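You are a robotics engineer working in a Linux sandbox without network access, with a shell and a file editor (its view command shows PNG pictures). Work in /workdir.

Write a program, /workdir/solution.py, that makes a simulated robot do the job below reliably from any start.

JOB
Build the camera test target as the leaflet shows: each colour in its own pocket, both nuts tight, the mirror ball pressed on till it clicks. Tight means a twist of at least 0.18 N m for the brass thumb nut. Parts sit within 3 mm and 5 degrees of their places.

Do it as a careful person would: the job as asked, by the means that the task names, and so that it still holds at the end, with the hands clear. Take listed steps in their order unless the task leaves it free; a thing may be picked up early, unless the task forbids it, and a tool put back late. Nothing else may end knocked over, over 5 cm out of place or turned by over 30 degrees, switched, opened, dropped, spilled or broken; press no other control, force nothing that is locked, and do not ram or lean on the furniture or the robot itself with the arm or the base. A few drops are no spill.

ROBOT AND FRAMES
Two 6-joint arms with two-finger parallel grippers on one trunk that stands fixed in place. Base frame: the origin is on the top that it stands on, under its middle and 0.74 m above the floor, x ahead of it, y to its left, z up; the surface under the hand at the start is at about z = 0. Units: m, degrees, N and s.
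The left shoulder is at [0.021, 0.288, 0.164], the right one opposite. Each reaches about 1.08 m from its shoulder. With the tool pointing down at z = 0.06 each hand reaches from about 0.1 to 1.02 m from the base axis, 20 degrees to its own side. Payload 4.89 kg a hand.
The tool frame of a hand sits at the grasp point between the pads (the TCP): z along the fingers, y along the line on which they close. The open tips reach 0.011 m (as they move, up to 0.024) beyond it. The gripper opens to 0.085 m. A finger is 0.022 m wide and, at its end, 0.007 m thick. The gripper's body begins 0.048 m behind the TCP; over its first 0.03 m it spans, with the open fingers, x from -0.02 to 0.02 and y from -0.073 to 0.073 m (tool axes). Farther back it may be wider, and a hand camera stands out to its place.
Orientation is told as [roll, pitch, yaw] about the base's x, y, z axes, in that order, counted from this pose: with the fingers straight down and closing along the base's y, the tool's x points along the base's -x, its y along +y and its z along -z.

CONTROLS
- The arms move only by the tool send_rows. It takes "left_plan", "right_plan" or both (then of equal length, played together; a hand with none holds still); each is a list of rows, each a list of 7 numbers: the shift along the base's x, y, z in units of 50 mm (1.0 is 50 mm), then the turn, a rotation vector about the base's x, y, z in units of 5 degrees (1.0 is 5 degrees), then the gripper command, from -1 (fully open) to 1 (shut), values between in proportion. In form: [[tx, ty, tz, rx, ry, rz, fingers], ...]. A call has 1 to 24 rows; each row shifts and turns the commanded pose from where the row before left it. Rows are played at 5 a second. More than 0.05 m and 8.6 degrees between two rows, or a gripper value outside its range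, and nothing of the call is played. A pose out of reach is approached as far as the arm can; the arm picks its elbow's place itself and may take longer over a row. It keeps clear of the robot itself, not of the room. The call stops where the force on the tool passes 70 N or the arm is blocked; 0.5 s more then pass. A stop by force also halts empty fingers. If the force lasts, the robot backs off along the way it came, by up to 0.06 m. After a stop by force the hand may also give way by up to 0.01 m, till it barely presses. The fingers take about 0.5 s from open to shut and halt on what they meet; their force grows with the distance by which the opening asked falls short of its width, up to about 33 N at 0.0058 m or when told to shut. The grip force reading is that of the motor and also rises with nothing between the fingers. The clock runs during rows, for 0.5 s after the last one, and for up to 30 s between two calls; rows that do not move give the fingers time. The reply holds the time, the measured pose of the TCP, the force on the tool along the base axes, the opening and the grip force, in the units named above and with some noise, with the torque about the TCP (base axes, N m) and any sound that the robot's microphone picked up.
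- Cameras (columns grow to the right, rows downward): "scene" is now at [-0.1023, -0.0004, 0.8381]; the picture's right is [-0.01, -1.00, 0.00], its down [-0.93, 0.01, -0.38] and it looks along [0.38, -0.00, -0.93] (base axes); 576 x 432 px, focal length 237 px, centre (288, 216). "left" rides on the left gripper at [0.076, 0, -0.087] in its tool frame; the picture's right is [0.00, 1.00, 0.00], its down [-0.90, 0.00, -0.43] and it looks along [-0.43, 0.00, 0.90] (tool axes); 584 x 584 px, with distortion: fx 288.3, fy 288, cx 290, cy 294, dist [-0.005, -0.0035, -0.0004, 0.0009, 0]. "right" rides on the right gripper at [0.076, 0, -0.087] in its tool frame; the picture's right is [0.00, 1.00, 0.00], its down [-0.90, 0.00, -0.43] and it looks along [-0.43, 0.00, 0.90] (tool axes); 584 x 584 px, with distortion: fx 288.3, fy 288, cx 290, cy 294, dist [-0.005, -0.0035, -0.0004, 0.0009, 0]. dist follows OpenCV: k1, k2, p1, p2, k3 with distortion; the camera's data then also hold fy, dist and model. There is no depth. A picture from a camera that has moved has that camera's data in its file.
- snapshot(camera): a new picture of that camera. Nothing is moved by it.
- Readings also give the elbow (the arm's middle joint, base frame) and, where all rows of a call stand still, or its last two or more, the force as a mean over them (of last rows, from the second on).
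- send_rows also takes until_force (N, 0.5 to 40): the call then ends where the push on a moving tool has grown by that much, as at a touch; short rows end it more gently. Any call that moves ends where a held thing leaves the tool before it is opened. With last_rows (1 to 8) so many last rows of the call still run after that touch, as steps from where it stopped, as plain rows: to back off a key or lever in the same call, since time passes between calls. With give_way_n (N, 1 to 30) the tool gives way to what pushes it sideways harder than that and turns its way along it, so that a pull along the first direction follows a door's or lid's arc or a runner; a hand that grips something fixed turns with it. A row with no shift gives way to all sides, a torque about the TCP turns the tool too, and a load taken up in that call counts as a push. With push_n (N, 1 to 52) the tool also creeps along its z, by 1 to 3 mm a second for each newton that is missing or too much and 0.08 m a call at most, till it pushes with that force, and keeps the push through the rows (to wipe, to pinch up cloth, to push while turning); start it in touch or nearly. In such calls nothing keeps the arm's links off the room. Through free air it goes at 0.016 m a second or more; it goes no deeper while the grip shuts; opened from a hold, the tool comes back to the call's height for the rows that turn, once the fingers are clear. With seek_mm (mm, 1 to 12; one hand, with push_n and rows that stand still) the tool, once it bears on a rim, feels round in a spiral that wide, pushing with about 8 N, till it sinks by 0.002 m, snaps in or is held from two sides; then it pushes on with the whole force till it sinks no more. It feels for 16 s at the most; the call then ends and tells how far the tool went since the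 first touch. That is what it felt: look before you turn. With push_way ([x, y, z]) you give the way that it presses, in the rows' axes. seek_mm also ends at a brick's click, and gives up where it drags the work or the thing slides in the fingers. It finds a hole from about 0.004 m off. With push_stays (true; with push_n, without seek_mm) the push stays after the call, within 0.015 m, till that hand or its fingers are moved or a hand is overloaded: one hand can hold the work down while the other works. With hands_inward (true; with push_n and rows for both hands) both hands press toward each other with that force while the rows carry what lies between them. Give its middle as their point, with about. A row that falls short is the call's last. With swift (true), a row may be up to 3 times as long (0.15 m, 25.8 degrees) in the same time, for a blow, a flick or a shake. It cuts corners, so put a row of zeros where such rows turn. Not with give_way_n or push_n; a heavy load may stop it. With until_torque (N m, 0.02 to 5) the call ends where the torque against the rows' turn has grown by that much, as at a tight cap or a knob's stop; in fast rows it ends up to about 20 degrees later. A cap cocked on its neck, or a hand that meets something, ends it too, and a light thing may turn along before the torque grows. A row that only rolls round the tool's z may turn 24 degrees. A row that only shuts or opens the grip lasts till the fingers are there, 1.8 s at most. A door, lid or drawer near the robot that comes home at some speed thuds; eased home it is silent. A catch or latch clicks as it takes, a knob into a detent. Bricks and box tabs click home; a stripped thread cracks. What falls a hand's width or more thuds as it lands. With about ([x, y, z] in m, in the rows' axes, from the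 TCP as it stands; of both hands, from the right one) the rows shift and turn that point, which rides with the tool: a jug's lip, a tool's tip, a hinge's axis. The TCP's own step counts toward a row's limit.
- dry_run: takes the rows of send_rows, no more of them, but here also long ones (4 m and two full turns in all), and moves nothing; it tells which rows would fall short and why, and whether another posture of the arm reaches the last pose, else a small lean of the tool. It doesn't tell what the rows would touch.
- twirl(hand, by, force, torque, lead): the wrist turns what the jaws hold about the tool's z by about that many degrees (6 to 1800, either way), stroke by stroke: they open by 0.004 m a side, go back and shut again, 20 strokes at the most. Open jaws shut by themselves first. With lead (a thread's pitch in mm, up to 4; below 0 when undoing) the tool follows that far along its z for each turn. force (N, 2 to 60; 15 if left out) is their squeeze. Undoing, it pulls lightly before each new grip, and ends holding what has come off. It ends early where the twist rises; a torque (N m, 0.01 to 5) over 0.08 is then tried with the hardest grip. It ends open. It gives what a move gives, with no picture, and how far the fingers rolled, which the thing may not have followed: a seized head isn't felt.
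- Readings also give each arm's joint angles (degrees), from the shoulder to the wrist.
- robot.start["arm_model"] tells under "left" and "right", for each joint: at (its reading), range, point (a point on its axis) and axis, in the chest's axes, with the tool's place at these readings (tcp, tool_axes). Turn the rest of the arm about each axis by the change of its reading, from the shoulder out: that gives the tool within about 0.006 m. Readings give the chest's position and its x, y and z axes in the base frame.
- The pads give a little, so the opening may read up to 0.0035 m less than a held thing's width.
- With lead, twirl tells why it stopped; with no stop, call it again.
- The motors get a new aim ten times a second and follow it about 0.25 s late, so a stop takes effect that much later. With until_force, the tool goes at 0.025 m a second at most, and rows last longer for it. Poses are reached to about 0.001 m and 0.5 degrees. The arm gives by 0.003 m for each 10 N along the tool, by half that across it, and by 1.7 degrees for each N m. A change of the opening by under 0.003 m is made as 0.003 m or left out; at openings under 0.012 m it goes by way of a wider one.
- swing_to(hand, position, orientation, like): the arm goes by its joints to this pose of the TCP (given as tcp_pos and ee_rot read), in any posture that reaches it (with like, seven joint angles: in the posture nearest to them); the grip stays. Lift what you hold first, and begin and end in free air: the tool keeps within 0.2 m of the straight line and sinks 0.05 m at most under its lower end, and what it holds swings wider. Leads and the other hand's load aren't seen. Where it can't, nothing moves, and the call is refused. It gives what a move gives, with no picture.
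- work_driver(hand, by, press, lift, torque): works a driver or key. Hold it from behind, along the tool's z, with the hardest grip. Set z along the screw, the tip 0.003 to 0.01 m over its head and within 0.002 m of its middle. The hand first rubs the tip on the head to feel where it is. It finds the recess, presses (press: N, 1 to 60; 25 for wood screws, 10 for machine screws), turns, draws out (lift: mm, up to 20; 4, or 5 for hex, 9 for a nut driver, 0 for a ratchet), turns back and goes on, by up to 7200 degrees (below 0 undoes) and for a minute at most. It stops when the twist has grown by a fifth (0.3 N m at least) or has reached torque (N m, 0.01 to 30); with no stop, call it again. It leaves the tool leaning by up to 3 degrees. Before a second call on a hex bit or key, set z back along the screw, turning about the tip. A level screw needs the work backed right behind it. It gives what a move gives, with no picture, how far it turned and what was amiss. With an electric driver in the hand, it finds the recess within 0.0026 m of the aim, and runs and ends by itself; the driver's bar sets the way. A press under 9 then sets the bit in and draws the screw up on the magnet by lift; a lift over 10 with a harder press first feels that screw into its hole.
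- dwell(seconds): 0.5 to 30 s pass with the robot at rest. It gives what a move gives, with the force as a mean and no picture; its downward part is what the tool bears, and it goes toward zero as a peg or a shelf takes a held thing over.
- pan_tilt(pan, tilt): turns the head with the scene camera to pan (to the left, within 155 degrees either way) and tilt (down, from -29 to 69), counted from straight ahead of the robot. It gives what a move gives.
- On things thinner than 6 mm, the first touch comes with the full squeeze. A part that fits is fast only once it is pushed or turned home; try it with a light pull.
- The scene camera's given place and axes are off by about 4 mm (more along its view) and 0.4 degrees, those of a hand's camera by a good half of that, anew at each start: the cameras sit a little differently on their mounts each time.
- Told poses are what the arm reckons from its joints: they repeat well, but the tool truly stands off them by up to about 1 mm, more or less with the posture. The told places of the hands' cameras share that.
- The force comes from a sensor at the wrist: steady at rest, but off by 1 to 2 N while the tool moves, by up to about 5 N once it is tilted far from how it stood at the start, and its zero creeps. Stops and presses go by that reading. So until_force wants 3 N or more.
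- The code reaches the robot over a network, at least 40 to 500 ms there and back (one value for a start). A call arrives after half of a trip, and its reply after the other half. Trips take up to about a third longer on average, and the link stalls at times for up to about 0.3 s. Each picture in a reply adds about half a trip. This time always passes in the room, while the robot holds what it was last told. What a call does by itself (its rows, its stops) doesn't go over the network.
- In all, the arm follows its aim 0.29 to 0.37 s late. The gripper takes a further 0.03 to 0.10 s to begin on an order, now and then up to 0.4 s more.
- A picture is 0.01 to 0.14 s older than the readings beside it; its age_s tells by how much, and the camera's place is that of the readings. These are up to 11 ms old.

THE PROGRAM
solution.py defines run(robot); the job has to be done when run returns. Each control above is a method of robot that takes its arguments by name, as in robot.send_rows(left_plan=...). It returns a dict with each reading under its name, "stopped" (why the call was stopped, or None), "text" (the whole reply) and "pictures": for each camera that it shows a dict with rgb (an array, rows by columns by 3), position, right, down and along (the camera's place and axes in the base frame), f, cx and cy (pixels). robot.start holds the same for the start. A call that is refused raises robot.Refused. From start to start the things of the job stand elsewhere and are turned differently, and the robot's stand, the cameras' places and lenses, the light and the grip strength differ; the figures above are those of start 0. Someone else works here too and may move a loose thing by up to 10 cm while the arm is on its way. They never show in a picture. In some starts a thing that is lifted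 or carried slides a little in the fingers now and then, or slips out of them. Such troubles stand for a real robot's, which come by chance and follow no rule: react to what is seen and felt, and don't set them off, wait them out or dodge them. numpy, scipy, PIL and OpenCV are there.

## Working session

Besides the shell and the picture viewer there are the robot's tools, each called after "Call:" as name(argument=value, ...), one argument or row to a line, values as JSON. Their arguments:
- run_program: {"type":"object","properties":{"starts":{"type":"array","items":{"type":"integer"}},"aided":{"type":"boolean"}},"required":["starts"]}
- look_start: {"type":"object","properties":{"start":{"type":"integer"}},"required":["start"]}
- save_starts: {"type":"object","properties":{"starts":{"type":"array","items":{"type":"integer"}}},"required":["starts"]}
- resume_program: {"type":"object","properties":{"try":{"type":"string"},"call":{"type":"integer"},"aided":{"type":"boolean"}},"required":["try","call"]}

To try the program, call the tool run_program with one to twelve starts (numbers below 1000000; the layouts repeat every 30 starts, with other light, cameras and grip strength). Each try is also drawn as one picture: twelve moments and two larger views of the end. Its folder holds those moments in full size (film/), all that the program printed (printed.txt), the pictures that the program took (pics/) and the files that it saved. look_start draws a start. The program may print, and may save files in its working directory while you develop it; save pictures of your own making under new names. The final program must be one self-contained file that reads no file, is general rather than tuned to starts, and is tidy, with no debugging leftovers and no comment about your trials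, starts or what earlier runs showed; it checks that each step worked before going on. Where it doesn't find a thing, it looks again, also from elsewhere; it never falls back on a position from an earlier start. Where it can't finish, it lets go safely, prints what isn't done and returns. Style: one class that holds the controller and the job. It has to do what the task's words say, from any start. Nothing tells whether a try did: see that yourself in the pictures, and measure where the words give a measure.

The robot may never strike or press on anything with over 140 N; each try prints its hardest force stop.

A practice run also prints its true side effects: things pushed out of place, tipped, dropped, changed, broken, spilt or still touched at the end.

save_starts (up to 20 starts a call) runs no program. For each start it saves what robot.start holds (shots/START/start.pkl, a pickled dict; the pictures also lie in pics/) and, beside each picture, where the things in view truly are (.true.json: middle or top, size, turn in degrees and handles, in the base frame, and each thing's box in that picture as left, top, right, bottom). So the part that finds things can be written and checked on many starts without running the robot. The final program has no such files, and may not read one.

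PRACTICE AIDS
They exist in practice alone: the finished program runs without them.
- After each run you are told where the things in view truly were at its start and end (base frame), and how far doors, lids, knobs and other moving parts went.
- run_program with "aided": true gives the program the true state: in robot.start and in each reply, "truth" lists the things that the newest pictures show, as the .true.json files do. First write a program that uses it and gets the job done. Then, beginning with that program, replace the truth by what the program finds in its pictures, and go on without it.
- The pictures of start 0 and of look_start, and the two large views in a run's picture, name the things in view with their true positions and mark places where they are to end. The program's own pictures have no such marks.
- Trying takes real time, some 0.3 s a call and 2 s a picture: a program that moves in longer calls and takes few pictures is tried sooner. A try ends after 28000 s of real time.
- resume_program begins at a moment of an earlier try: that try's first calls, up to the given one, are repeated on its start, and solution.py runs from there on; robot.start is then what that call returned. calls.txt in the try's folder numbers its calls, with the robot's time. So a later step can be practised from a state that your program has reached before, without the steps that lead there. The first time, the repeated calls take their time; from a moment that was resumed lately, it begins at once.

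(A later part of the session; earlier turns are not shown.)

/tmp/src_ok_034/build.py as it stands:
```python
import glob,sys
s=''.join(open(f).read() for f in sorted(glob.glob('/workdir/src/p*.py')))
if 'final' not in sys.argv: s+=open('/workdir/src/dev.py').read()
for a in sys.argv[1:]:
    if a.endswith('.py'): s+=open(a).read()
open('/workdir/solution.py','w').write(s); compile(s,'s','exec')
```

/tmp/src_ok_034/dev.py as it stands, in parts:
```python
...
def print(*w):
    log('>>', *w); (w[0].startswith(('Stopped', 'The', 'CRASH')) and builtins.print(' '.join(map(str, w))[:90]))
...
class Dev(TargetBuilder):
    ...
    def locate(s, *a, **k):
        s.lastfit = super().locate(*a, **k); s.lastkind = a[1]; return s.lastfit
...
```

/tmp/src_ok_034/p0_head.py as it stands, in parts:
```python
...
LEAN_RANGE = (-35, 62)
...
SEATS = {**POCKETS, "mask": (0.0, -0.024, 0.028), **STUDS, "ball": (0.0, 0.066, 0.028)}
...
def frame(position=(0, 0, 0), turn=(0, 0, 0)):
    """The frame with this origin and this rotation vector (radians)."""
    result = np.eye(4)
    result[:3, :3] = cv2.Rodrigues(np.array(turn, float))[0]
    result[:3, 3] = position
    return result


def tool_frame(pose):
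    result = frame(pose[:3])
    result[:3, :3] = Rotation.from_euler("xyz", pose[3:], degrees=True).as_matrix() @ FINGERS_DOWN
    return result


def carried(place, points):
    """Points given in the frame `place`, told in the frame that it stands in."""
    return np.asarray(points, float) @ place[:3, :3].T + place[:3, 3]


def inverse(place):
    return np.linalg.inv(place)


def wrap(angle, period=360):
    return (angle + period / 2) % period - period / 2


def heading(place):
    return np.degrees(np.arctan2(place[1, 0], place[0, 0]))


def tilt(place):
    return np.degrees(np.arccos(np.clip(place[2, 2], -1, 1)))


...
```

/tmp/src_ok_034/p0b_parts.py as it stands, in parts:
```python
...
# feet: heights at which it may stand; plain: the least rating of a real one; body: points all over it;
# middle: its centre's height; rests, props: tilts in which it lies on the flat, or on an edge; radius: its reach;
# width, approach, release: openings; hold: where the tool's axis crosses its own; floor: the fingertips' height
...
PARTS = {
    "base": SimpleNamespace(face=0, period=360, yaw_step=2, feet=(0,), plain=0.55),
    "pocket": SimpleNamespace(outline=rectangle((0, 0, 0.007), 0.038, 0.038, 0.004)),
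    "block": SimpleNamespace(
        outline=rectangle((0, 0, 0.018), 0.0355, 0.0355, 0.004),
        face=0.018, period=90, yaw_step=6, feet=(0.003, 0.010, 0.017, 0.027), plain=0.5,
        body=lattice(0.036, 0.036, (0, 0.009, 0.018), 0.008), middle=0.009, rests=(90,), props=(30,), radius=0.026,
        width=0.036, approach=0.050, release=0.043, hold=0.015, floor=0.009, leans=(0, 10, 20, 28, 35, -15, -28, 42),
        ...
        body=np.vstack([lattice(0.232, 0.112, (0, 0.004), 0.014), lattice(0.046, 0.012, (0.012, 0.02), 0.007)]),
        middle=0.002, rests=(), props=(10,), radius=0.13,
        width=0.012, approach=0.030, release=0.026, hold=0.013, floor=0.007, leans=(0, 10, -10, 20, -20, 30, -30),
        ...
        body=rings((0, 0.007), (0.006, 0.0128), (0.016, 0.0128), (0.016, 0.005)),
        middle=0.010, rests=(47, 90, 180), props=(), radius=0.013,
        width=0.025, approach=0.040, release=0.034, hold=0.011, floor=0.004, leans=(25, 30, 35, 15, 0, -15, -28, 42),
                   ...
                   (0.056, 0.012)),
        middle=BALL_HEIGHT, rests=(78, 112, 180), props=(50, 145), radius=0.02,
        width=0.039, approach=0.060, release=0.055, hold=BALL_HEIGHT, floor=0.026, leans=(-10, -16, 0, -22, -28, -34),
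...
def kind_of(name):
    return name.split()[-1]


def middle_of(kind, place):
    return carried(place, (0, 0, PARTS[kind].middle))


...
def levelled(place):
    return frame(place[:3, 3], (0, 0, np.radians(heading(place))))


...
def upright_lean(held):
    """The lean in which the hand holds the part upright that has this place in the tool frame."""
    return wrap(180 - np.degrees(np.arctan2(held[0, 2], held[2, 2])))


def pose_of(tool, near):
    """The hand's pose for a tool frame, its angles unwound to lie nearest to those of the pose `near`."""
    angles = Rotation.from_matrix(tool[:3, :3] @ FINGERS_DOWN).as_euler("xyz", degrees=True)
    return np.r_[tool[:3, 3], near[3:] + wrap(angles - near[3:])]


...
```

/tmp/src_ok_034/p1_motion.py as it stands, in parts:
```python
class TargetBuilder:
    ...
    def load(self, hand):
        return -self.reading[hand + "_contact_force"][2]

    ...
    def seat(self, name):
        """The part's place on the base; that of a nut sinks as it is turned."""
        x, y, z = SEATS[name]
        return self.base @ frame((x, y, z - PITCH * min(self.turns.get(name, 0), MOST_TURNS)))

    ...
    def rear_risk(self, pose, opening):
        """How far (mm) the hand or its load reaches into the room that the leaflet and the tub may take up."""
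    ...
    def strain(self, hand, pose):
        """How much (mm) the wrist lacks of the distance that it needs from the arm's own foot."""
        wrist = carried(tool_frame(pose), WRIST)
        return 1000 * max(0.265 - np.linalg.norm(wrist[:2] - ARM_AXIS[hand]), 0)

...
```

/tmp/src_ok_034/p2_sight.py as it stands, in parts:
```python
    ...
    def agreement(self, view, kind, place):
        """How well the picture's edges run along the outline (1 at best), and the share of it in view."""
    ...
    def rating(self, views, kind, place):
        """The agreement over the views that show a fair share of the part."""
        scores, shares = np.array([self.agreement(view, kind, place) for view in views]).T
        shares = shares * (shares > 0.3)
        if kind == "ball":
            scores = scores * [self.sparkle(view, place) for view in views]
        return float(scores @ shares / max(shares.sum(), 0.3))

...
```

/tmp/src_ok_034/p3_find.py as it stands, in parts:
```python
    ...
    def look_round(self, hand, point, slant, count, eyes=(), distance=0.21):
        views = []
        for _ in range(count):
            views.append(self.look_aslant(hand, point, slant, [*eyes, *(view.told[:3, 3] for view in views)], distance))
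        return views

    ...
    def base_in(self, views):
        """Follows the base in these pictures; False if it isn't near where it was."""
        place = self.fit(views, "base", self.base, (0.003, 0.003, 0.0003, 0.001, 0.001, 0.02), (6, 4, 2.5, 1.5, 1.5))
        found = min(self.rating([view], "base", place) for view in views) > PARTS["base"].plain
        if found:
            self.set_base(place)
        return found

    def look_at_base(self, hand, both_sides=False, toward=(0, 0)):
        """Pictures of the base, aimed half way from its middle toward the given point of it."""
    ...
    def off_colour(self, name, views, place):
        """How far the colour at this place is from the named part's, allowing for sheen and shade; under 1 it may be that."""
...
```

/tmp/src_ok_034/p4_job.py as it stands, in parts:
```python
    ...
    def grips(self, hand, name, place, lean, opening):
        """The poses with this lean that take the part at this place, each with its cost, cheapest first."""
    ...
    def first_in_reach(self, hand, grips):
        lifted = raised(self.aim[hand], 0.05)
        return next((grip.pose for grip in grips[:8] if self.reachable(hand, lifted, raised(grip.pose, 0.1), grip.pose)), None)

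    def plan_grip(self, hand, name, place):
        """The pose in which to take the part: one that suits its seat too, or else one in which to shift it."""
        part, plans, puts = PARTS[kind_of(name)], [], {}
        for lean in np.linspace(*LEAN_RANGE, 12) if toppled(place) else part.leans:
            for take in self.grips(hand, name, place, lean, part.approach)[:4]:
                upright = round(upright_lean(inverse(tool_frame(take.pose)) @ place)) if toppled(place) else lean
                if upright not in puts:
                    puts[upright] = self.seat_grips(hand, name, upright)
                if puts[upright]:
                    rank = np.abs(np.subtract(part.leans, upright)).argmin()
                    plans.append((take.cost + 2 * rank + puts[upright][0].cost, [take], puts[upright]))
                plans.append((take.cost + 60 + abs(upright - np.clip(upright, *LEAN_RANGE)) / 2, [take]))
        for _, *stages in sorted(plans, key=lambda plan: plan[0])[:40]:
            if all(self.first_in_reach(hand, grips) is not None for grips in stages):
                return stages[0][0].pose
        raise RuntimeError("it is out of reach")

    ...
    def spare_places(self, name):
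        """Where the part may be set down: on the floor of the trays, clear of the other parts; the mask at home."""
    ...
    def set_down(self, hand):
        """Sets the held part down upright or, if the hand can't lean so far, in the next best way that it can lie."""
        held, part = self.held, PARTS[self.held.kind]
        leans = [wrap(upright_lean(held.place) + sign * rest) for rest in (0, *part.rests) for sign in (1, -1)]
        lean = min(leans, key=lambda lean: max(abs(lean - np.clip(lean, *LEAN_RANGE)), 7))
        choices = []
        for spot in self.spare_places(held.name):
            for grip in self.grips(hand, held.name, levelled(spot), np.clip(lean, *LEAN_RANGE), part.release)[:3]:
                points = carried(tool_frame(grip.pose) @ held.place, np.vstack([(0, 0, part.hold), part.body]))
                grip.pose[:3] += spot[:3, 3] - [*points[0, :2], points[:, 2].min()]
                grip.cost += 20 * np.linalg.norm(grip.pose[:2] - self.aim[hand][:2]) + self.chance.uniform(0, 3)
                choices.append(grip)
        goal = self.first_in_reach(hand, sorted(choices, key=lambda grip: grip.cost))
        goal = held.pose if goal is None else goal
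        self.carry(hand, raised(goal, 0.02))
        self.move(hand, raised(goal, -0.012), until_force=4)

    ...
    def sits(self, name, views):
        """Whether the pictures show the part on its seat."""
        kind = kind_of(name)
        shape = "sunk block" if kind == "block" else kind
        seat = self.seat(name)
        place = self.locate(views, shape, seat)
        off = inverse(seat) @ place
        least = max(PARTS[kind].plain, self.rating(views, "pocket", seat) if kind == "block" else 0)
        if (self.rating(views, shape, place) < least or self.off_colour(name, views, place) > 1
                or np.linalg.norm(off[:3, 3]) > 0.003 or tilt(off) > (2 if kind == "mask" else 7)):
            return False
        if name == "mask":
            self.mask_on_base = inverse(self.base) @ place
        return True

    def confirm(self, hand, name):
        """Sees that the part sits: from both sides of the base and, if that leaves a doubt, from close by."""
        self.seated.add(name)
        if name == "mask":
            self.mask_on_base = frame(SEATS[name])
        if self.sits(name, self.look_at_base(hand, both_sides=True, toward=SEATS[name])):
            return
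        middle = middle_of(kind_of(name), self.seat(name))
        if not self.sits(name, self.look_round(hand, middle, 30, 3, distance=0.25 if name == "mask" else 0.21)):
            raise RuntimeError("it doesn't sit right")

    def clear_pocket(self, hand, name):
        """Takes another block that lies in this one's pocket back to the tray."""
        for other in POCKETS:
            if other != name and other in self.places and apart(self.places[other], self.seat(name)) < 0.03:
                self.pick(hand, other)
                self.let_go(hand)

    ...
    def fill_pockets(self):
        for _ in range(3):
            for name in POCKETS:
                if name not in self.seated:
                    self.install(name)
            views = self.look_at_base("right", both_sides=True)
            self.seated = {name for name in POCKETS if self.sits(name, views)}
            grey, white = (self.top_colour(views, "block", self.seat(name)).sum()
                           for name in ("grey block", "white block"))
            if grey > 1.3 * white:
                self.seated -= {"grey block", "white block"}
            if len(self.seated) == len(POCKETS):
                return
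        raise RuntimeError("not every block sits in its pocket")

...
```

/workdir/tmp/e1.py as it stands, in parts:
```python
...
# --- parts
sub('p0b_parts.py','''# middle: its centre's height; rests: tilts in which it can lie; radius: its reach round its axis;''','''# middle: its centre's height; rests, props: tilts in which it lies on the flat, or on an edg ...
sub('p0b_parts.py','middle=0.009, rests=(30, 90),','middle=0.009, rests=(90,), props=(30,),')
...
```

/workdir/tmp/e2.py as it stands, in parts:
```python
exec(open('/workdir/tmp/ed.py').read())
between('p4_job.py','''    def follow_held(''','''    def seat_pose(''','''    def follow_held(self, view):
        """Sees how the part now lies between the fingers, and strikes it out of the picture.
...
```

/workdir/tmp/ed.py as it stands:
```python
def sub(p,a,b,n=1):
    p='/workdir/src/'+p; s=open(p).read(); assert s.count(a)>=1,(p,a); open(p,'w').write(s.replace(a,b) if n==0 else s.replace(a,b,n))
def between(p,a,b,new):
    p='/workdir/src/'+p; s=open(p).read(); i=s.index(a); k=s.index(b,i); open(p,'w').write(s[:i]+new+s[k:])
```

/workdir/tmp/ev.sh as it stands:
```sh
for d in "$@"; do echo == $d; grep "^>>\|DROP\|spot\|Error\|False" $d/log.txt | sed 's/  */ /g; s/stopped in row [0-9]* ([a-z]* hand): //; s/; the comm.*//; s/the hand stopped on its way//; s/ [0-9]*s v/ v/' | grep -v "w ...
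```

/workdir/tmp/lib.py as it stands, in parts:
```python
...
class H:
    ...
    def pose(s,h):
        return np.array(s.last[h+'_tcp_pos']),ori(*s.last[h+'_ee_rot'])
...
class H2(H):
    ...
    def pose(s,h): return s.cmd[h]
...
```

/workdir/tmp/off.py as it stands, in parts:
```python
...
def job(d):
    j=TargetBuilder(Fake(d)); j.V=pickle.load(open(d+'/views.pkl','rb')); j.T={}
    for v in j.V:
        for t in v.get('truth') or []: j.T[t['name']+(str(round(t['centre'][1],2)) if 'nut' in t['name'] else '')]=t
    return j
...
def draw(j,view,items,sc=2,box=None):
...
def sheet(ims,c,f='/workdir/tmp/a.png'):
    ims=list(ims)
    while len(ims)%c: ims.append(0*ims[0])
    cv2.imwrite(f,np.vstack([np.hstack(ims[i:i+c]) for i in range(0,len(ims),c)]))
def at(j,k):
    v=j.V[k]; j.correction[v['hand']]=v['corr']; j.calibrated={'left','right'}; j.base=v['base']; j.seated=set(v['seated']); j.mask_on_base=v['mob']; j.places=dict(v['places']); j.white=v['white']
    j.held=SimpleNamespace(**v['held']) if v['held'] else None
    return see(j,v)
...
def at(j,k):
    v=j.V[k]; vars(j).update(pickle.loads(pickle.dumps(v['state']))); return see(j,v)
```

View /workdir/tmp/a.png

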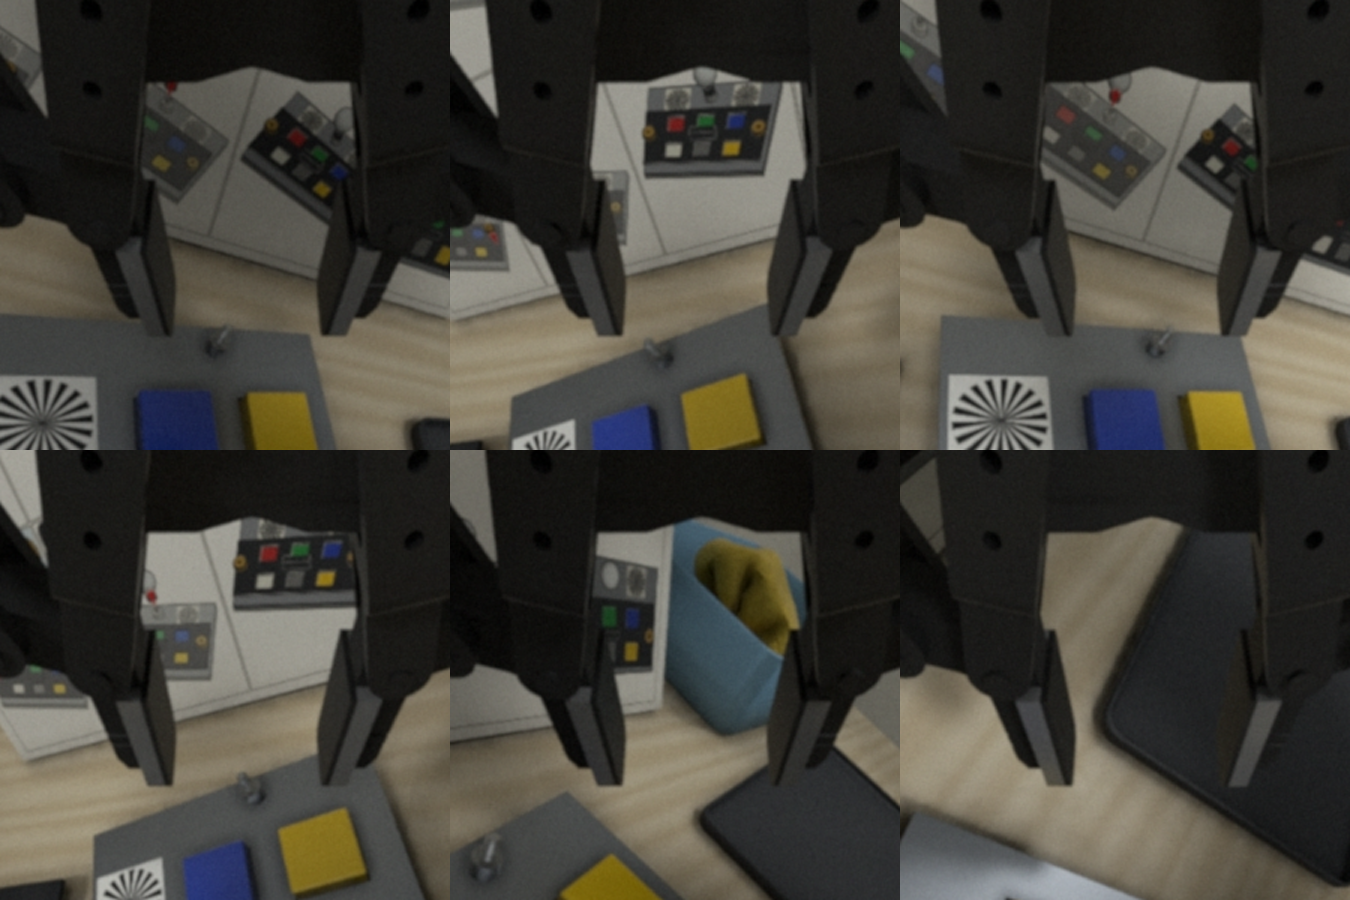

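```bash
cd /workdir && cat > tmp/e3.py <<'EOF'
exec(open('/workdir/tmp/ed.py').read())
sub('p0b_parts.py','''# middle: its centre's height; rests, props: tilts in which it lies on the flat, or on an edge; radius: its reach;''','''# middle: its centre's height; radius: its reach round its axis; rights: the tilt from which it drops back upright;
# rests, props: tilts in which it can lie on the flat, or leaning on something;''')
sub('p0b_parts.py','rests=(90,), props=(30,), radius=0.026,','radius=0.026, rights=30, rests=(90,), props=(30,),')
sub('p0b_parts.py','rests=(), props=(10,), radius=0.13,','radius=0.13, rights=30, rests=(), props=(10,),')
sub('p0b_parts.py','rests=(47, 90, 180), props=(), radius=0.013,','radius=0.013, rights=20, rests=(47, 90, 180), props=(),')
sub('p0b_parts.py','rests=(78, 112, 180), props=(50, 145), radius=0.02,','radius=0.02, rights=7, rests=(78, 112, 180), props=(50, 145),')
sub('p0b_parts.py','''def pose_of(''','''def laying(kind, upright):
    """For a part that the hand holds upright at this lean: the lean in which to set it down, and its tilt then."""
    part = PARTS[kind]
    ways = [(wrap(upright + sign * rest), rest) for rest in (0, *part.rests) for sign in (1, -1)]
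    lean, rest = min(ways, key=lambda way: max(abs(way[0] - np.clip(way[0], *LEAN_RANGE)), part.rights))
    return np.clip(lean, *LEAN_RANGE), rest


def pose_of(''')
sub('p4_job.py','''                plans.append((take.cost + 60 + abs(upright - np.clip(upright, *LEAN_RANGE)) / 2, [take]))''','''                steepness = abs(upright - np.clip(upright, *LEAN_RANGE))
                plans.append((take.cost + 60 + steepness / 2 + laying(kind_of(name), upright)[1], [take]))''')
between('p4_job.py','''        leans = [wrap(upright_lean(held.place)''','''        goal = self.first_in_reach(hand, sorted(choices''','''        lean, rest = laying(held.kind, upright_lean(held.place))
        choices = []
        for spot in self.spare_places(held.name):
            for grip in self.grips(hand, held.name, levelled(spot), lean, part.release):
                points = carried(tool_frame(grip.pose) @ held.place, np.vstack([(0, 0, part.hold), part.body]))
                grip.pose[:3] += spot[:3, 3] - [*points[0, :2], points[:, 2].min()]
                grip.cost += 20 * np.linalg.norm(grip.pose[:2] - self.aim[hand][:2]) + self.chance.uniform(0, 3)
                if rest:
                    next_grip = np.r_[grip.pose[:4], sum(LEAN_RANGE) - lean, grip.pose[5]]
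                    grip.cost += 0.3 * self.strain(hand, next_grip) + self.rear_risk(next_grip, part.approach)
                choices.append(grip)
''')
between('p4_job.py','''    def confirm(''','''    def clear_pocket(''','''    def proves_to_sit(self, hand, name, views):
        """Whether these pictures show the part on its seat or, if they leave a doubt, three more from close by do."""
        middle, distance = middle_of(kind_of(name), self.seat(name)), 0.25 if name == "mask" else 0.21
        return self.sits(name, views) or self.sits(name, self.look_round(hand, middle, 30, 3, distance=distance))

    def confirm(self, hand, name):
        self.seated.add(name)
        if name == "mask":
            self.mask_on_base = frame(SEATS[name])
        if not self.proves_to_sit(hand, name, self.look_at_base(hand, both_sides=True, toward=SEATS[name])):
            raise RuntimeError("it doesn't sit right")

''')
sub('p4_job.py','if self.sits(name, views)}','if self.proves_to_sit("right", name, views)}')
sub('p4_job.py','least = max(PARTS[kind].plain, self.rating(views, "pocket", seat) if kind == "block" else 0)','least = max(0.42, self.rating(views, "pocket", seat)) if kind == "block" else PARTS[kind].plain')
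EOF
python3 tmp/e3.py; python3 src/build.py; cat > tmp/t3.py <<'EOF'
exec(open('/workdir/tmp/off.py').read())
# ratings of empty and filled pockets, in the both-sides views
for d in sorted(glob.glob('runs/03[345]_*')):
    j=job(d); out=[]
    ks=[k for k in range(len(j.V)-1) if j.V[k]['hand']=='right' and abs(abs(j.V[k]['pose'][3])-22)<1 and abs(abs(j.V[k+1]['pose'][3])-22)<1 and j.V[k]['pose'][3]*j.V[k+1]['pose'][3]<0 and len(j.V[k]['seated'])>=1]
    E=[];F=[]
    for k in ks:
        vs=[at(j,k),at(j,k+1)]; j.base_in(vs)
        for n in ('grey block','white block'):
            p=j.locate(vs,'sunk block',j.seat(n)); r=j.rating(vs,'sunk block',p); rp=j.rating(vs,'pocket',j.seat(n)); o=np.linalg.norm((inverse(j.seat(n))@p)[:3,3])*1e3
            if n=='grey block': (F if n in j.seated else E).append((r,rp,o,j.off_colour(n,vs,p),j.sits(n,vs)))
    E=np.array(E);F=np.array(F)
    print(d[5:],'empty r',E[:,0].max().round(2),'r-rp',(E[:,0]-E[:,1]).max().round(2),'off',E[:,2].min().round(1),'sits',E[:,4].sum(),'| full r',F[:,0].min().round(2),'r-rp',(F[:,0]-F[:,1]).min().round(2),'off',F[:,2].max().round(1),'col',F[:,3].max().round(2),'sits',F[:,4].mean())
EOF
python3 tmp/t3.py
```

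```text
033_start19 empty r 0.53 r-rp -0.07 off 1.2 sits 0.0 | full r 0.6 r-rp 0.07 off 1.0 col 0.09 sits 1.0
033_start21 empty r 0.48 r-rp -0.16 off 1.0 sits 0.0 | full r 0.66 r-rp 0.14 off 1.2 col 0.03 sits 1.0
034_start12 empty r 0.56 r-rp -0.01 off 5.5 sits 0.0 | full r 0.66 r-rp 0.24 off 1.3 col 0.06 sits 1.0
034_start17 empty r 0.56 r-rp -0.14 off 1.4 sits 0.0 | full r 0.56 r-rp 0.09 off 1.3 col 0.14 sits 1.0
034_start18 empty r 0.62 r-rp -0.14 off 4.2 sits 0.0 | full r 0.47 r-rp 0.13 off 1.8 col 0.11 sits 1.0
034_start20 empty r 0.41 r-rp -0.12 off 3.5 sits 0.0 | full r 0.56 r-rp 0.06 off 1.4 col 0.16 sits 1.0
035_start82 empty r 0.55 r-rp -0.16 off 0.7 sits 0.0 | full r 0.64 r-rp 0.16 off 0.4 col 0.09 sits 1.0
035_start83 empty r 0.45 r-rp -0.12 off 1.1 sits 0.0 | full r 0.44 r-rp 0.07 off 2.4 col 0.16 sits 1.0
035_start84 empty r 0.63 r-rp -0.17 off 7.8 sits 0.0 | full r 0.53 r-rp 0.07 off 1.0 col 0.14 sits 1.0
035_start85 empty r 0.61 r-rp -0.14 off 6.2 sits 0.0 | full r 0.66 r-rp 0.09 off 1.6 col 0.19 sits 1.0
035_start86 empty r 0.55 r-rp -0.15 off 2.8 sits 0.0 | full r 0.71 r-rp 0.12 off 0.7 col 0.33 sits 1.0
035_start87 empty r 0.54 r-rp -0.07 off 3.3 sits 0.0 | full r 0.68 r-rp 0.23 off 0.7 col 0.11 sits 1.0
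035_start88 empty r 0.49 r-rp -0.1 off 2.3 sits 0.0 | full r 0.58 r-rp 0.23 off 0.6 col 0.22 sits 1.0
035_start89 empty r 0.49 r-rp -0.14 off 3.8 sits 0.0 | full r 0.67 r-rp 0.18 off 1.2 col 0.16 sits 1.0
```

```bash
cd /workdir && grep -n "found.*mask\|picked.*mask\|>> mask" runs/035_start82/log.txt | sed 's/  */ /g' | cut -c1-170; cat > tmp/t4.py <<'EOF'
exec(open('/workdir/tmp/off.py').read())
j=job('runs/035_start82'); ims=[]
for k in range(46,52):
    v=at(j,k); print(k,v.hand,j.V[k]['pose'].round(2),'mask' in j.places and (j.places['mask'][:3,3]*1e3,heading(j.places['mask'])))
    if v.hand=='left' and 'mask' in j.places:
        p=j.locate([v],'mask',j.places['mask']); print('   ',p[:3,3]*1e3,heading(p),tilt(p),j.agreement(v,'mask',p)); ims.append(draw(j,v,[('mask',j.places['mask'])],1))
sheet(ims,2)
EOF
python3 tmp/t4.py
```

```text
2: [33 43s v8] found {'mask': [317, 261, 14, 79]}
49:>> mask: it isn't where it was
50: [251 288s v52] found {'mask': [317, 261, 14, 79]}
53: [273 329s v57] picked True mask left [317.22 261.9 15.49 79.35 0.03] pose [ 0. -100.4] 0.0119
46 right [  0.33   0.03   0.14 -22.    -0.1   -0.1 ] (array([316.9 , 261.15,  14.22]), np.float64(79.3901316237192))
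47 right [ 0.33 -0.06  0.14 21.9   0.    0.  ] (array([316.9 , 261.15,  14.22]), np.float64(79.3901316237192))
48 left [ 0.41  0.34  0.12 -0.1  30.   40.2 ] (array([316.9 , 261.15,  14.22]), np.float64(79.3901316237192))
    [320.03 261.61  20.73] 79.5206086203759 0.04567785050070088 (0.5029785354238264, np.float64(1.0))
49 left [ 0.32  0.26  0.09  0.1   0.   79.5 ] (array([316.9 , 261.15,  14.22]), np.float64(79.3901316237192))
    [316.93 261.95  15.33] 79.39241348585298 0.04619528601412302 (0.6761926503834632, np.float64(0.7327586206896551))
50 left [ 0.29  0.04  0.15  0.1  -0.3  69.9 ] False
51 left [ 0.32  0.12  0.32 -0.2  -0.1   0.1 ] False
```

Call:
run_program(
  starts=[90,91,92,93,94,95,96,97],
  aided=true,
)

```text
start 90: the program ran to its end; ended at 1145 s after 706 calls; force stops 0; side effects: none; picture: runs/036_start90/film.png
truly, at the start (base frame, m): target base middle [0.23, 0.019, 0.02], turned -93.0 degrees; red block middle [0.225, -0.289, 0.013], turned 92.0 degrees; green block middle [0.311, -0.347, 0.013], turned -91.0 degrees; blue block middle [0.233, -0.194, 0.013], turned -91.0 degrees; white block middle [0.318, -0.258, 0.013], turned 151.0 degrees; grey block middle [0.231, -0.346, 0.013], turned -91.0 degrees; yellow block middle [0.313, -0.195, 0.013], turned -91.0 degrees; window mask middle [0.298, 0.315, 0.025], turned -90.0 degrees; brass thumb nut middle [0.196, 0.32, 0.012], turned -90.0 degrees; mirror ball middle [0.192, 0.245, 0.035], turned -90.0 degrees; target leaflet middle [0.518, 0.042, 0.133], turned -95.0 degrees; yellow t-shirt middle [0.518, -0.37, 0.036], its own corners (two of the hem, then the upper outer ends) [[0.439, -0.375, 0.005], [0.511, -0.367, 0.005], [0.567, -0.469, 0.005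], [0.463, -0.294, 0.005]], the middle of its top edge [0.602, -0.393, 0.009], 20% lying open; blue washing tub middle [0.515, -0.38, 0.043], turned -90.0 degrees; folded blue t-shirt middle [0.535, 0.486, 0.031], turned -89.0 degrees; mask tray middle [0.26, 0.315, 0.008], turned -90.0 degrees; folded red t-shirt middle [0.545, 0.49, 0.01], turned -91.0 degrees
truly, at the end (base frame, m): target base middle [0.232, 0.019, 0.02], turned -94.0 degrees; red block middle [0.239, 0.075, 0.019], turned 86.0 degrees; green block middle [0.235, 0.019, 0.019], turned -94.0 degrees; blue block middle [0.232, -0.036, 0.019], turned -94.0 degrees; white block middle [0.183, 0.079, 0.019], turned 176.0 degrees; grey block middle [0.179, 0.023, 0.019], turned -94.0 degrees; yellow block middle [0.176, -0.033, 0.019], turned -94.0 degrees; window mask middle [0.207, 0.022, 0.038], turned -94.0 degrees; brass thumb nut middle [0.215, 0.125, 0.04], turned 152.0 degrees; brass thumb nut middle [0.201, -0.083, 0.04], turned -106.0 degrees; mirror ball middle [0.298, 0.015, 0.059], turned 180.0 degrees; folded blue t-shirt middle [0.535, 0.486, 0.031], turned -89.0 degrees; folded red t-shirt middle [0.545, 0.49, 0.01], turned -91.0 degrees; yellow t-shirt middle [0.518, -0.37, 0.036], its own corners (two of the hem, then the upper outer ends) [[0.439, -0.375, 0.005], [0.511, -0.367, 0.005], [0.567, -0.469, 0.005], [0.463, -0.294, 0.005]], the middle of its top edge [0.602, -0.393, 0.009], 20% lying open; blue washing tub middle [0.515, -0.38, 0.043], turned -90.0 degrees; mask tray middle [0.26, 0.315, 0.008], turned -90.0 degrees
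The camera test target is built.

start 91: the program ran to its end; ended at 940 s after 583 calls; force stops 0; side effects: none; picture: runs/036_start91/film.png
truly, at the start (base frame, m): target base middle [0.251, -0.023, 0.02], turned -98.0 degrees; red block middle [0.289, -0.332, 0.013], turned 104.0 degrees; green block middle [0.35, -0.384, 0.013], turned -86.0 degrees; blue block middle [0.258, -0.238, 0.013], turned -86.0 degrees; white block middle [0.344, -0.308, 0.013], turned -86.0 degrees; grey block middle [0.27, -0.39, 0.013], turned -86.0 degrees; yellow block middle [0.338, -0.232, 0.013], turned -86.0 degrees; window mask middle [0.353, 0.305, 0.025], turned -94.0 degrees; brass thumb nut middle [0.228, 0.333, 0.012], turned -83.0 degrees; brass thumb nut middle [0.237, 0.263, 0.012], turned -83.0 degrees; mirror ball middle [0.243, 0.188, 0.035], turned -83.0 degrees; target leaflet middle [0.568, -0.023, 0.133], turned -98.0 degrees; yellow t-shirt middle [0.568, -0.42, 0.036], its own corners (two of the hem, then the upper outer ends) [[0.489, -0.425, 0.005], [0.561, -0.417, 0.005], [0.617, -0.519, 0.005], [0.513, -0.344, 0.005]], the middle of its top edge [0.652, -0.443, 0.009], 20% lying open; blue washing tub middle [0.565, -0.43, 0.043], turned -90.0 degrees; block tray middle [0.304, -0.311, 0.006], turned -86.0 degrees; mask tray middle [0.301, 0.266, 0.008], turned -83.0 degrees
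truly, at the end (base frame, m): target base middle [0.251, -0.022, 0.02], turned -98.0 degrees; red block middle [0.262, 0.033, 0.019], turned 82.0 degrees; green block middle [0.254, -0.022, 0.019], turned -98.0 degrees; blue block middle [0.246, -0.078, 0.019], turned -98.0 degrees; white block middle [0.207, 0.042, 0.019], turned -98.0 degrees; grey block middle [0.199, -0.014, 0.019], turned -98.0 degrees; yellow block middle [0.191, -0.07, 0.019], turned -98.0 degrees; window mask middle [0.226, -0.018, 0.038], turned -98.0 degrees; brass thumb nut middle [0.212, -0.121, 0.04], turned -121.0 degrees; brass thumb nut middle [0.242, 0.085, 0.04], turned 123.0 degrees; mirror ball middle [0.316, -0.031, 0.059], turned -98.0 degrees; yellow t-shirt middle [0.568, -0.42, 0.036], its own corners (two of the hem, then the upper outer ends) [[0.489, -0.425, 0.005], [0.561, -0.417, 0.005], [0.617, -0.519, 0.005], [0.513, -0.344, 0.005]], the middle of its top edge [0.652, -0.443, 0.009], 20% lying open; blue washing tub middle [0.565, -0.43, 0.043], turned -90.0 degrees; folded blue t-shirt middle [0.585, 0.436, 0.031], turned -89.0 degrees; block tray middle [0.304, -0.311, 0.006], turned -86.0 degrees
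The camera test target is built.

start 92: the program ran to its end; ended at 1027 s after 650 calls; force stops 0; side effects: none; picture: runs/036_start92/film.png
truly, at the start (base frame, m): target base middle [0.226, -0.058, 0.02], turned 167.0 degrees; red block middle [0.232, -0.349, 0.013], turned -99.0 degrees; green block middle [0.299, -0.416, 0.013], turned -84.0 degrees; blue block middle [0.204, -0.272, 0.013], turned -84.0 degrees; white block middle [0.291, -0.34, 0.013], turned -84.0 degrees; grey block middle [0.219, -0.424, 0.013], turned -84.0 degrees; yellow block middle [0.284, -0.265, 0.013], turned -84.0 degrees; window mask middle [0.28, 0.21, 0.025], turned -99.0 degrees; brass thumb nut middle [0.19, 0.3, 0.012], turned -99.0 degrees; mirror ball middle [0.164, 0.157, 0.035], turned -99.0 degrees; target leaflet middle [0.521, -0.055, 0.133], turned -80.0 degrees; yellow t-shirt middle [0.518, -0.47, 0.036], its own corners (two of the hem, then the upper outer ends) [[0.439, -0.475, 0.005], [0.511, -0.467, 0.005], [0.567, -0.569, 0.005], [0.463, -0.394, 0.005]], the middle of its top edge [0.602, -0.493, 0.009], 20% lying open; blue washing tub middle [0.515, -0.48, 0.043], turned -90.0 degrees
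truly, at the end (base frame, m): target base middle [0.225, -0.056, 0.02], turned 167.0 degrees; red block middle [0.279, -0.072, 0.019], turned -103.0 degrees; green block middle [0.224, -0.06, 0.019], turned -103.0 degrees; blue block middle [0.17, -0.047, 0.019], turned -104.0 degrees; white block middle [0.292, -0.018, 0.019], turned -103.0 degrees; grey block middle [0.238, -0.005, 0.019], turned -103.0 degrees; yellow block middle [0.183, 0.007, 0.019], turned -104.0 degrees; window mask middle [0.232, -0.032, 0.038], turned -13.0 degrees; brass thumb nut middle [0.332, -0.057, 0.04], turned 121.0 degrees; brass thumb nut middle [0.13, -0.009, 0.04], turned -178.0 degrees; mirror ball middle [0.21, -0.12, 0.059], turned -114.0 degrees; yellow t-shirt middle [0.518, -0.47, 0.036], its own corners (two of the hem, then the upper outer ends) [[0.439, -0.475, 0.005], [0.511, -0.467, 0.005], [0.567, -0.569, 0.005], [0.463, -0.394, 0.005]], the middle of its top edge [0.602, -0.493, 0.009], 20% lying open; blue washing tub middle [0.515, -0.48, 0.043], turned -90.0 degrees; folded blue t-shirt middle [0.535, 0.386, 0.031], turned -89.0 degrees; block tray middle [0.252, -0.344, 0.006], turned -84.0 degrees; folded red t-shirt middle [0.545, 0.39, 0.01], turned -91.0 degrees
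The camera test target is built.

start 93: the program ran to its end; ended at 1169 s after 729 calls; force stops 0; side effects: none; picture: runs/036_start93/film.png
truly, at the start (base frame, m): target base middle [0.284, -0.03, 0.02], turned -165.0 degrees; red block middle [0.268, -0.318, 0.013], turned -85.0 degrees; green block middle [0.354, -0.386, 0.013], turned -85.0 degrees; blue block middle [0.26, -0.242, 0.013], turned -85.0 degrees; white block middle [0.324, -0.323, 0.013], turned -177.0 degrees; grey block middle [0.275, -0.394, 0.013], turned -85.0 degrees; yellow block middle [0.34, -0.235, 0.013], turned -85.0 degrees; window mask middle [0.341, 0.265, 0.025], turned -89.0 degrees; brass thumb nut middle [0.237, 0.338, 0.012], turned -89.0 degrees; brass thumb nut middle [0.239, 0.268, 0.012], turned -89.0 degrees; mirror ball middle [0.236, 0.193, 0.035], turned -89.0 degrees; target leaflet middle [0.591, 0.037, 0.133], turned -89.0 degrees; yellow t-shirt middle [0.568, -0.42, 0.036], its own corners (two of the hem, then the upper outer ends) [[0.489, -0.425, 0.005], [0.561, -0.417, 0.005], [0.617, -0.519, 0.005], [0.513, -0.344, 0.005]], the middle of its top edge [0.652, -0.443, 0.009], 20% lying open; blue washing tub middle [0.565, -0.43, 0.043], turned -90.0 degrees; block tray middle [0.307, -0.314, 0.006], turned -85.0 degrees; mask tray middle [0.303, 0.264, 0.008], turned -89.0 degrees
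truly, at the end (base frame, m): target base middle [0.283, -0.03, 0.02], turned -165.0 degrees; red block middle [0.338, -0.018, 0.019], turned -75.0 degrees; green block middle [0.284, -0.034, 0.019], turned -75.0 degrees; blue block middle [0.231, -0.048, 0.019], turned -75.0 degrees; white block middle [0.324, 0.036, 0.019], turned -165.0 degrees; grey block middle [0.27, 0.021, 0.019], turned -75.0 degrees; yellow block middle [0.216, 0.006, 0.019], turned -75.0 degrees; window mask middle [0.276, -0.006, 0.038], turned 15.0 degrees; brass thumb nut middle [0.176, -0.033, 0.04], turned 174.0 degrees; brass thumb nut middle [0.377, 0.021, 0.04], turned 130.0 degrees; mirror ball middle [0.3, -0.093, 0.059], turned -117.0 degrees; yellow t-shirt middle [0.568, -0.42, 0.036], its own corners (two of the hem, then the upper outer ends) [[0.489, -0.425, 0.005], [0.561, -0.417, 0.005], [0.617, -0.519, 0.005], [0.513, -0.344, 0.005]], the middle of its top edge [0.652, -0.443, 0.009], 20% lying open; blue washing tub middle [0.565, -0.43, 0.043], turned -90.0 degrees; folded blue t-shirt middle [0.585, 0.436, 0.031], turned -89.0 degrees; block tray middle [0.307, -0.314, 0.006], turned -85.0 degrees
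The camera test target is built.

start 94: the program ran to its end; ended at 1004 s after 662 calls; force stops 0; side effects: none; picture: runs/036_start94/film.png
truly, at the start (base frame, m): target base middle [0.319, -0.068, 0.02], turned -171.0 degrees; red block middle [0.251, -0.366, 0.013], turned -85.0 degrees; green block middle [0.306, -0.419, 0.013], turned -90.0 degrees; blue block middle [0.226, -0.267, 0.013], turned -90.0 degrees; white block middle [0.306, -0.343, 0.013], turned -90.0 degrees; yellow block middle [0.306, -0.267, 0.013], turned -90.0 degrees; window mask middle [0.349, 0.213, 0.025], turned -91.0 degrees; brass thumb nut middle [0.248, 0.29, 0.012], turned -91.0 degrees; brass thumb nut middle [0.247, 0.22, 0.012], turned -91.0 degrees; mirror ball middle [0.242, 0.145, 0.035], turned -91.0 degrees; target leaflet middle [0.581, -0.019, 0.133], turned -93.0 degrees; yellow t-shirt middle [0.568, -0.471, 0.036], its own corners (two of the hem, then the upper outer ends) [[0.489, -0.475, 0.005], [0.561, -0.467, 0.005], [0.617, -0.569, 0.005], [0.513, -0.394, 0.005]], the middle of its top edge [0.652, -0.494, 0.009], 20% lying open; blue washing tub middle [0.565, -0.48, 0.043], turned -90.0 degrees; mask tray middle [0.311, 0.214, 0.008], turned -91.0 degrees
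truly, at the end (base frame, m): target base middle [0.318, -0.067, 0.02], turned -171.0 degrees; red block middle [0.373, -0.063, 0.019], turned 9.0 degrees; green block middle [0.318, -0.071, 0.019], turned -81.0 degrees; blue block middle [0.263, -0.08, 0.019], turned -81.0 degrees; white block middle [0.365, -0.007, 0.019], turned -81.0 degrees; grey block middle [0.309, -0.016, 0.019], turned -171.0 degrees; yellow block middle [0.254, -0.024, 0.019], turned -81.0 degrees; window mask middle [0.314, -0.043, 0.038], turned 9.0 degrees; brass thumb nut middle [0.417, -0.028, 0.04], turned 144.0 degrees; brass thumb nut middle [0.212, -0.06, 0.04], turned 174.0 degrees; mirror ball middle [0.328, -0.133, 0.059], turned -91.0 degrees; yellow t-shirt middle [0.568, -0.471, 0.036], its own corners (two of the hem, then the upper outer ends) [[0.489, -0.475, 0.005], [0.561, -0.467, 0.005], [0.617, -0.569, 0.005], [0.513, -0.394, 0.005]], the middle of its top edge [0.652, -0.494, 0.009], 20% lying open; blue washing tub middle [0.565, -0.48, 0.043], turned -90.0 degrees; block tray middle [0.266, -0.343, 0.006], turned -90.0 degrees
The camera test target is built.

start 95: the program ran to its end; ended at 934 s after 685 calls; force stops 0; side effects: none; picture: runs/036_start95/film.png
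truly, at the start (base frame, m): target base middle [0.272, 0.027, 0.02], turned -10.0 degrees; red block middle [0.202, -0.234, 0.013], turned -96.0 degrees; green block middle [0.273, -0.318, 0.013], turned -96.0 degrees; blue block middle [0.21, -0.158, 0.013], turned -96.0 degrees; white block middle [0.281, -0.242, 0.013], turned -96.0 degrees; grey block middle [0.193, -0.309, 0.013], turned -96.0 degrees; yellow block middle [0.29, -0.167, 0.013], turned -96.0 degrees; window mask middle [0.301, 0.285, 0.025], turned 86.0 degrees; brass thumb nut middle [0.196, 0.39, 0.012], turned -90.0 degrees; brass thumb nut middle [0.196, 0.32, 0.012], turned -90.0 degrees; mirror ball middle [0.192, 0.245, 0.035], turned -90.0 degrees; yellow t-shirt middle [0.518, -0.371, 0.036], its own corners (two of the hem, then the upper outer ends) [[0.439, -0.375, 0.005], [0.511, -0.367, 0.005], [0.567, -0.469, 0.005], [0.463, -0.294, 0.005]], the middle of its top edge [0.602, -0.394, 0.009], 20% lying open; folded blue t-shirt middle [0.535, 0.485, 0.031], turned -89.0 degrees; target leaflet middle [0.547, 0.016, 0.133], turned -92.0 degrees; blue washing tub middle [0.515, -0.38, 0.043], turned -90.0 degrees; folded red t-shirt middle [0.545, 0.489, 0.01], turned -91.0 degrees
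truly, at the end (base frame, m): target base middle [0.271, 0.03, 0.02], turned -11.0 degrees; red block middle [0.217, 0.044, 0.019], turned -102.0 degrees; green block middle [0.272, 0.033, 0.019], turned -101.0 degrees; blue block middle [0.326, 0.023, 0.019], turned -102.0 degrees; white block middle [0.206, -0.011, 0.019], turned -102.0 degrees; grey block middle [0.26, -0.021, 0.019], turned -101.0 degrees; yellow block middle [0.315, -0.033, 0.019], turned -102.0 degrees; window mask middle [0.265, 0.005, 0.038], turned 169.0 degrees; brass thumb nut middle [0.368, -0.014, 0.04], turned -126.0 degrees; mirror ball middle [0.284, 0.094, 0.059], turned 180.0 degrees; folded blue t-shirt middle [0.535, 0.485, 0.031], turned -89.0 degrees; folded red t-shirt middle [0.545, 0.489, 0.01], turned -91.0 degrees; yellow t-shirt middle [0.518, -0.371, 0.036], its own corners (two of the hem, then the upper outer ends) [[0.439, -0.375, 0.005], [0.511, -0.367, 0.005], [0.567, -0.469, 0.005], [0.463, -0.294, 0.005]], the middle of its top edge [0.602, -0.394, 0.009], 20% lying open; blue washing tub middle [0.515, -0.38, 0.043], turned -90.0 degrees; mask tray middle [0.26, 0.315, 0.008], turned -90.0 degrees
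The camera test target is built.

start 96: the program ran to its end; ended at 898 s after 684 calls; force stops 0; side effects: none; picture: runs/036_start96/film.png
truly, at the start (base frame, m): target base middle [0.305, -0.014, 0.02], turned -95.0 degrees; red block middle [0.26, -0.314, 0.013], turned -91.0 degrees; green block middle [0.338, -0.392, 0.013], turned -91.0 degrees; blue block middle [0.261, -0.238, 0.013], turned -91.0 degrees; white block middle [0.348, -0.324, 0.013], turned -96.0 degrees; grey block middle [0.258, -0.39, 0.013], turned -91.0 degrees; yellow block middle [0.341, -0.24, 0.013], turned -91.0 degrees; window mask middle [0.348, 0.265, 0.025], turned -90.0 degrees; brass thumb nut middle [0.246, 0.34, 0.012], turned -90.0 degrees; brass thumb nut middle [0.246, 0.27, 0.012], turned -90.0 degrees; mirror ball middle [0.242, 0.195, 0.035], turned -90.0 degrees; yellow t-shirt middle [0.568, -0.421, 0.036], its own corners (two of the hem, then the upper outer ends) [[0.489, -0.425, 0.005], [0.561, -0.417, 0.005], [0.617, -0.519, 0.005], [0.513, -0.344, 0.005]], the middle of its top edge [0.652, -0.444, 0.009], 20% lying open; blue washing tub middle [0.565, -0.43, 0.043], turned -90.0 degrees; target leaflet middle [0.581, 0.032, 0.133], turned -91.0 degrees; folded blue t-shirt middle [0.585, 0.435, 0.031], turned -89.0 degrees; mask tray middle [0.31, 0.265, 0.008], turned -90.0 degrees
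truly, at the end (base frame, m): target base middle [0.304, -0.012, 0.02], turned -96.0 degrees; red block middle [0.314, 0.044, 0.019], turned -96.0 degrees; green block middle [0.308, -0.012, 0.019], turned -96.0 degrees; blue block middle [0.302, -0.068, 0.019], turned -96.0 degrees; white block middle [0.258, 0.049, 0.019], turned -96.0 degrees; grey block middle [0.253, -0.007, 0.019], turned 174.0 degrees; yellow block middle [0.247, -0.062, 0.019], turned -96.0 degrees; window mask middle [0.28, -0.008, 0.038], turned -96.0 degrees; brass thumb nut middle [0.27, -0.113, 0.04], turned -123.0 degrees; brass thumb nut middle [0.291, 0.094, 0.04], turned 109.0 degrees; mirror ball middle [0.37, -0.019, 0.059], turned -105.0 degrees; yellow t-shirt middle [0.568, -0.421, 0.036], its own corners (two of the hem, then the upper outer ends) [[0.489, -0.425, 0.005], [0.561, -0.417, 0.005], [0.617, -0.519, 0.005], [0.513, -0.344, 0.005]], the middle of its top edge [0.652, -0.444, 0.009], 20% lying open; blue washing tub middle [0.565, -0.43, 0.043], turned -90.0 degrees; folded blue t-shirt middle [0.585, 0.435, 0.031], turned -89.0 degrees; block tray middle [0.3, -0.315, 0.006], turned -91.0 degrees
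The camera test target is built.

start 97: the program ran to its end; ended at 1044 s after 651 calls; force stops 0; side effects: none; picture: runs/036_start97/film.png
truly, at the start (base frame, m): target base middle [0.232, 0.027, 0.02], turned -93.0 degrees; red block middle [0.21, -0.271, 0.013], turned -179.0 degrees; green block middle [0.282, -0.329, 0.013], turned -84.0 degrees; blue block middle [0.187, -0.186, 0.013], turned -84.0 degrees; white block middle [0.266, -0.247, 0.013], turned 95.0 degrees; grey block middle [0.203, -0.337, 0.013], turned -84.0 degrees; yellow block middle [0.267, -0.178, 0.013], turned -84.0 degrees; window mask middle [0.298, 0.315, 0.025], turned -90.0 degrees; brass thumb nut middle [0.196, 0.39, 0.012], turned -90.0 degrees; mirror ball middle [0.192, 0.245, 0.035], turned -90.0 degrees; target leaflet middle [0.546, 0.067, 0.133], turned -84.0 degrees; yellow t-shirt middle [0.518, -0.371, 0.036], its own corners (two of the hem, then the upper outer ends) [[0.439, -0.375, 0.005], [0.511, -0.367, 0.005], [0.567, -0.469, 0.005], [0.463, -0.294, 0.005]], the middle of its top edge [0.602, -0.394, 0.009], 20% lying open; blue washing tub middle [0.515, -0.38, 0.043], turned -90.0 degrees; block tray middle [0.235, -0.258, 0.006], turned -84.0 degrees; folded blue t-shirt middle [0.535, 0.485, 0.031], turned -89.0 degrees; mask tray middle [0.26, 0.315, 0.008], turned -90.0 degrees
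truly, at the end (base frame, m): target base middle [0.233, 0.028, 0.02], turned -93.0 degrees; red block middle [0.24, 0.084, 0.019], turned 177.0 degrees; green block middle [0.237, 0.028, 0.019], turned -93.0 degrees; blue block middle [0.233, -0.028, 0.019], turned -93.0 degrees; white block middle [0.184, 0.087, 0.019], turned 87.0 degrees; grey block middle [0.181, 0.032, 0.019], turned -93.0 degrees; yellow block middle [0.178, -0.025, 0.019], turned -93.0 degrees; window mask middle [0.209, 0.03, 0.038], turned -93.0 degrees; brass thumb nut middle [0.203, -0.074, 0.04], turned -167.0 degrees; brass thumb nut middle [0.215, 0.133, 0.04], turned 113.0 degrees; mirror ball middle [0.299, 0.024, 0.059], turned 179.0 degrees; folded blue t-shirt middle [0.535, 0.485, 0.031], turned -89.0 degrees; folded red t-shirt middle [0.545, 0.489, 0.01], turned -91.0 degrees; yellow t-shirt middle [0.518, -0.371, 0.036], its own corners (two of the hem, then the upper outer ends) [[0.439, -0.375, 0.005], [0.511, -0.367, 0.005], [0.567, -0.469, 0.005], [0.463, -0.294, 0.005]], the middle of its top edge [0.602, -0.394, 0.009], 20% lying open; blue washing tub middle [0.515, -0.38, 0.043], turned -90.0 degrees; mask tray middle [0.26, 0.315, 0.008], turned -90.0 degrees
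The camera test target is built.
```

```bash
cd /workdir; cp -r src /tmp/src_ok_036; N=14 bash tmp/ev.sh runs/036_start*; python3 - <<'EOF'
import pickle
V=pickle.load(open('/workdir/runs/036_start95/views.pkl','rb'))
for v in V[-2:]: print([(t['centre'],t['tilt']) for t in v['truth'] if 'nut' in t['name']])
EOF
```

```text
== runs/036_start90
>> yellow block: it isn't where it was
 [168 v38] spot [ 257.01 -174.55 15.24] 1.17 [ 257.65 -174.34 3.61 2.74 0.12] az 24 T(258 -175 f4 y-88 t0)
 [196 v47] spot [ 254.87 -150.1 29.71] 0.84 [ 257.56 -174.34 3.27 2.33 0.19] az -175 T(258 -175 f4 y-88 t0)
== runs/036_start91
== runs/036_start92
>> blue block: it isn't where it was
 [84 v23] spot [ 232.5 -282.96 11.48] 0.27 [ 232.61 -282.92 3.28 6.85 0.25] az 23 T(233 -283 f4 y-84 t0)
== runs/036_start93
>> green block: it isn't where it was
 [113 v28] spot [ 378.68 -403.31 10.93] 0.20 [ 378.57 -402.91 3.79 4.43 0.2 ] az 175 T(379 -404 f4 y-86 t0)
>> yellow block:  (the held thing left the tool
 [206 v46] spot [ 339.98 -231.75 14.86] 0.35 [ 339.26 -232.89 3.44 5.42 0.19] az -167 T(340 -234 f4 y-85 t0)
== runs/036_start94
>> grey block: it isn't where it was
 [207 v44] spot [ 307.18 -391.71 13.01] 0.26 [ 307.6 -392.54 3.91 173.48 0.43] az -134 T(308 -393 f4 y-97 t0)
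== runs/036_start95
>> yellow block: it isn't where it was
 [168 v38] spot [ 208.33 -161.56 12.41] 0.51 [ 209.22 -161.52 3.57 -96.28 1.34] az -161 T(209 -162 f4 y-96 t0)
>> grey block:  (the held thing left the tool
 [233 v51] spot [ 258.07 -165.85 12.55] 0.31 [ 258.18 -165.66 3.09 62.13 0.14] az 71 T(259 -166 f4 y-118 t0)
== runs/036_start96
>> grey block: it isn't in the fingers
>> grey block:  (the held thing left the tool
 [204 v43] spot [ 260.91 -392.64 12.33] 0.19 [ 261.73 -392.38 3.76 71.59 0.16] az 64 T(262 -392 f4 y-108 t0)
== runs/036_start97
 [158 v36] spot [ 266.75 -177.1 12.74] 0.63 [ 267.33 -176.87 3.38 5.99 1.65] az 77 T(267 -178 f4 y-84 t0)
[([0.164, 0.027, 0.04], 0), ([0.368, -0.014, 0.04], 0)]
[([0.164, 0.027, 0.04], 0), ([0.368, -0.014, 0.04], 0)]
```

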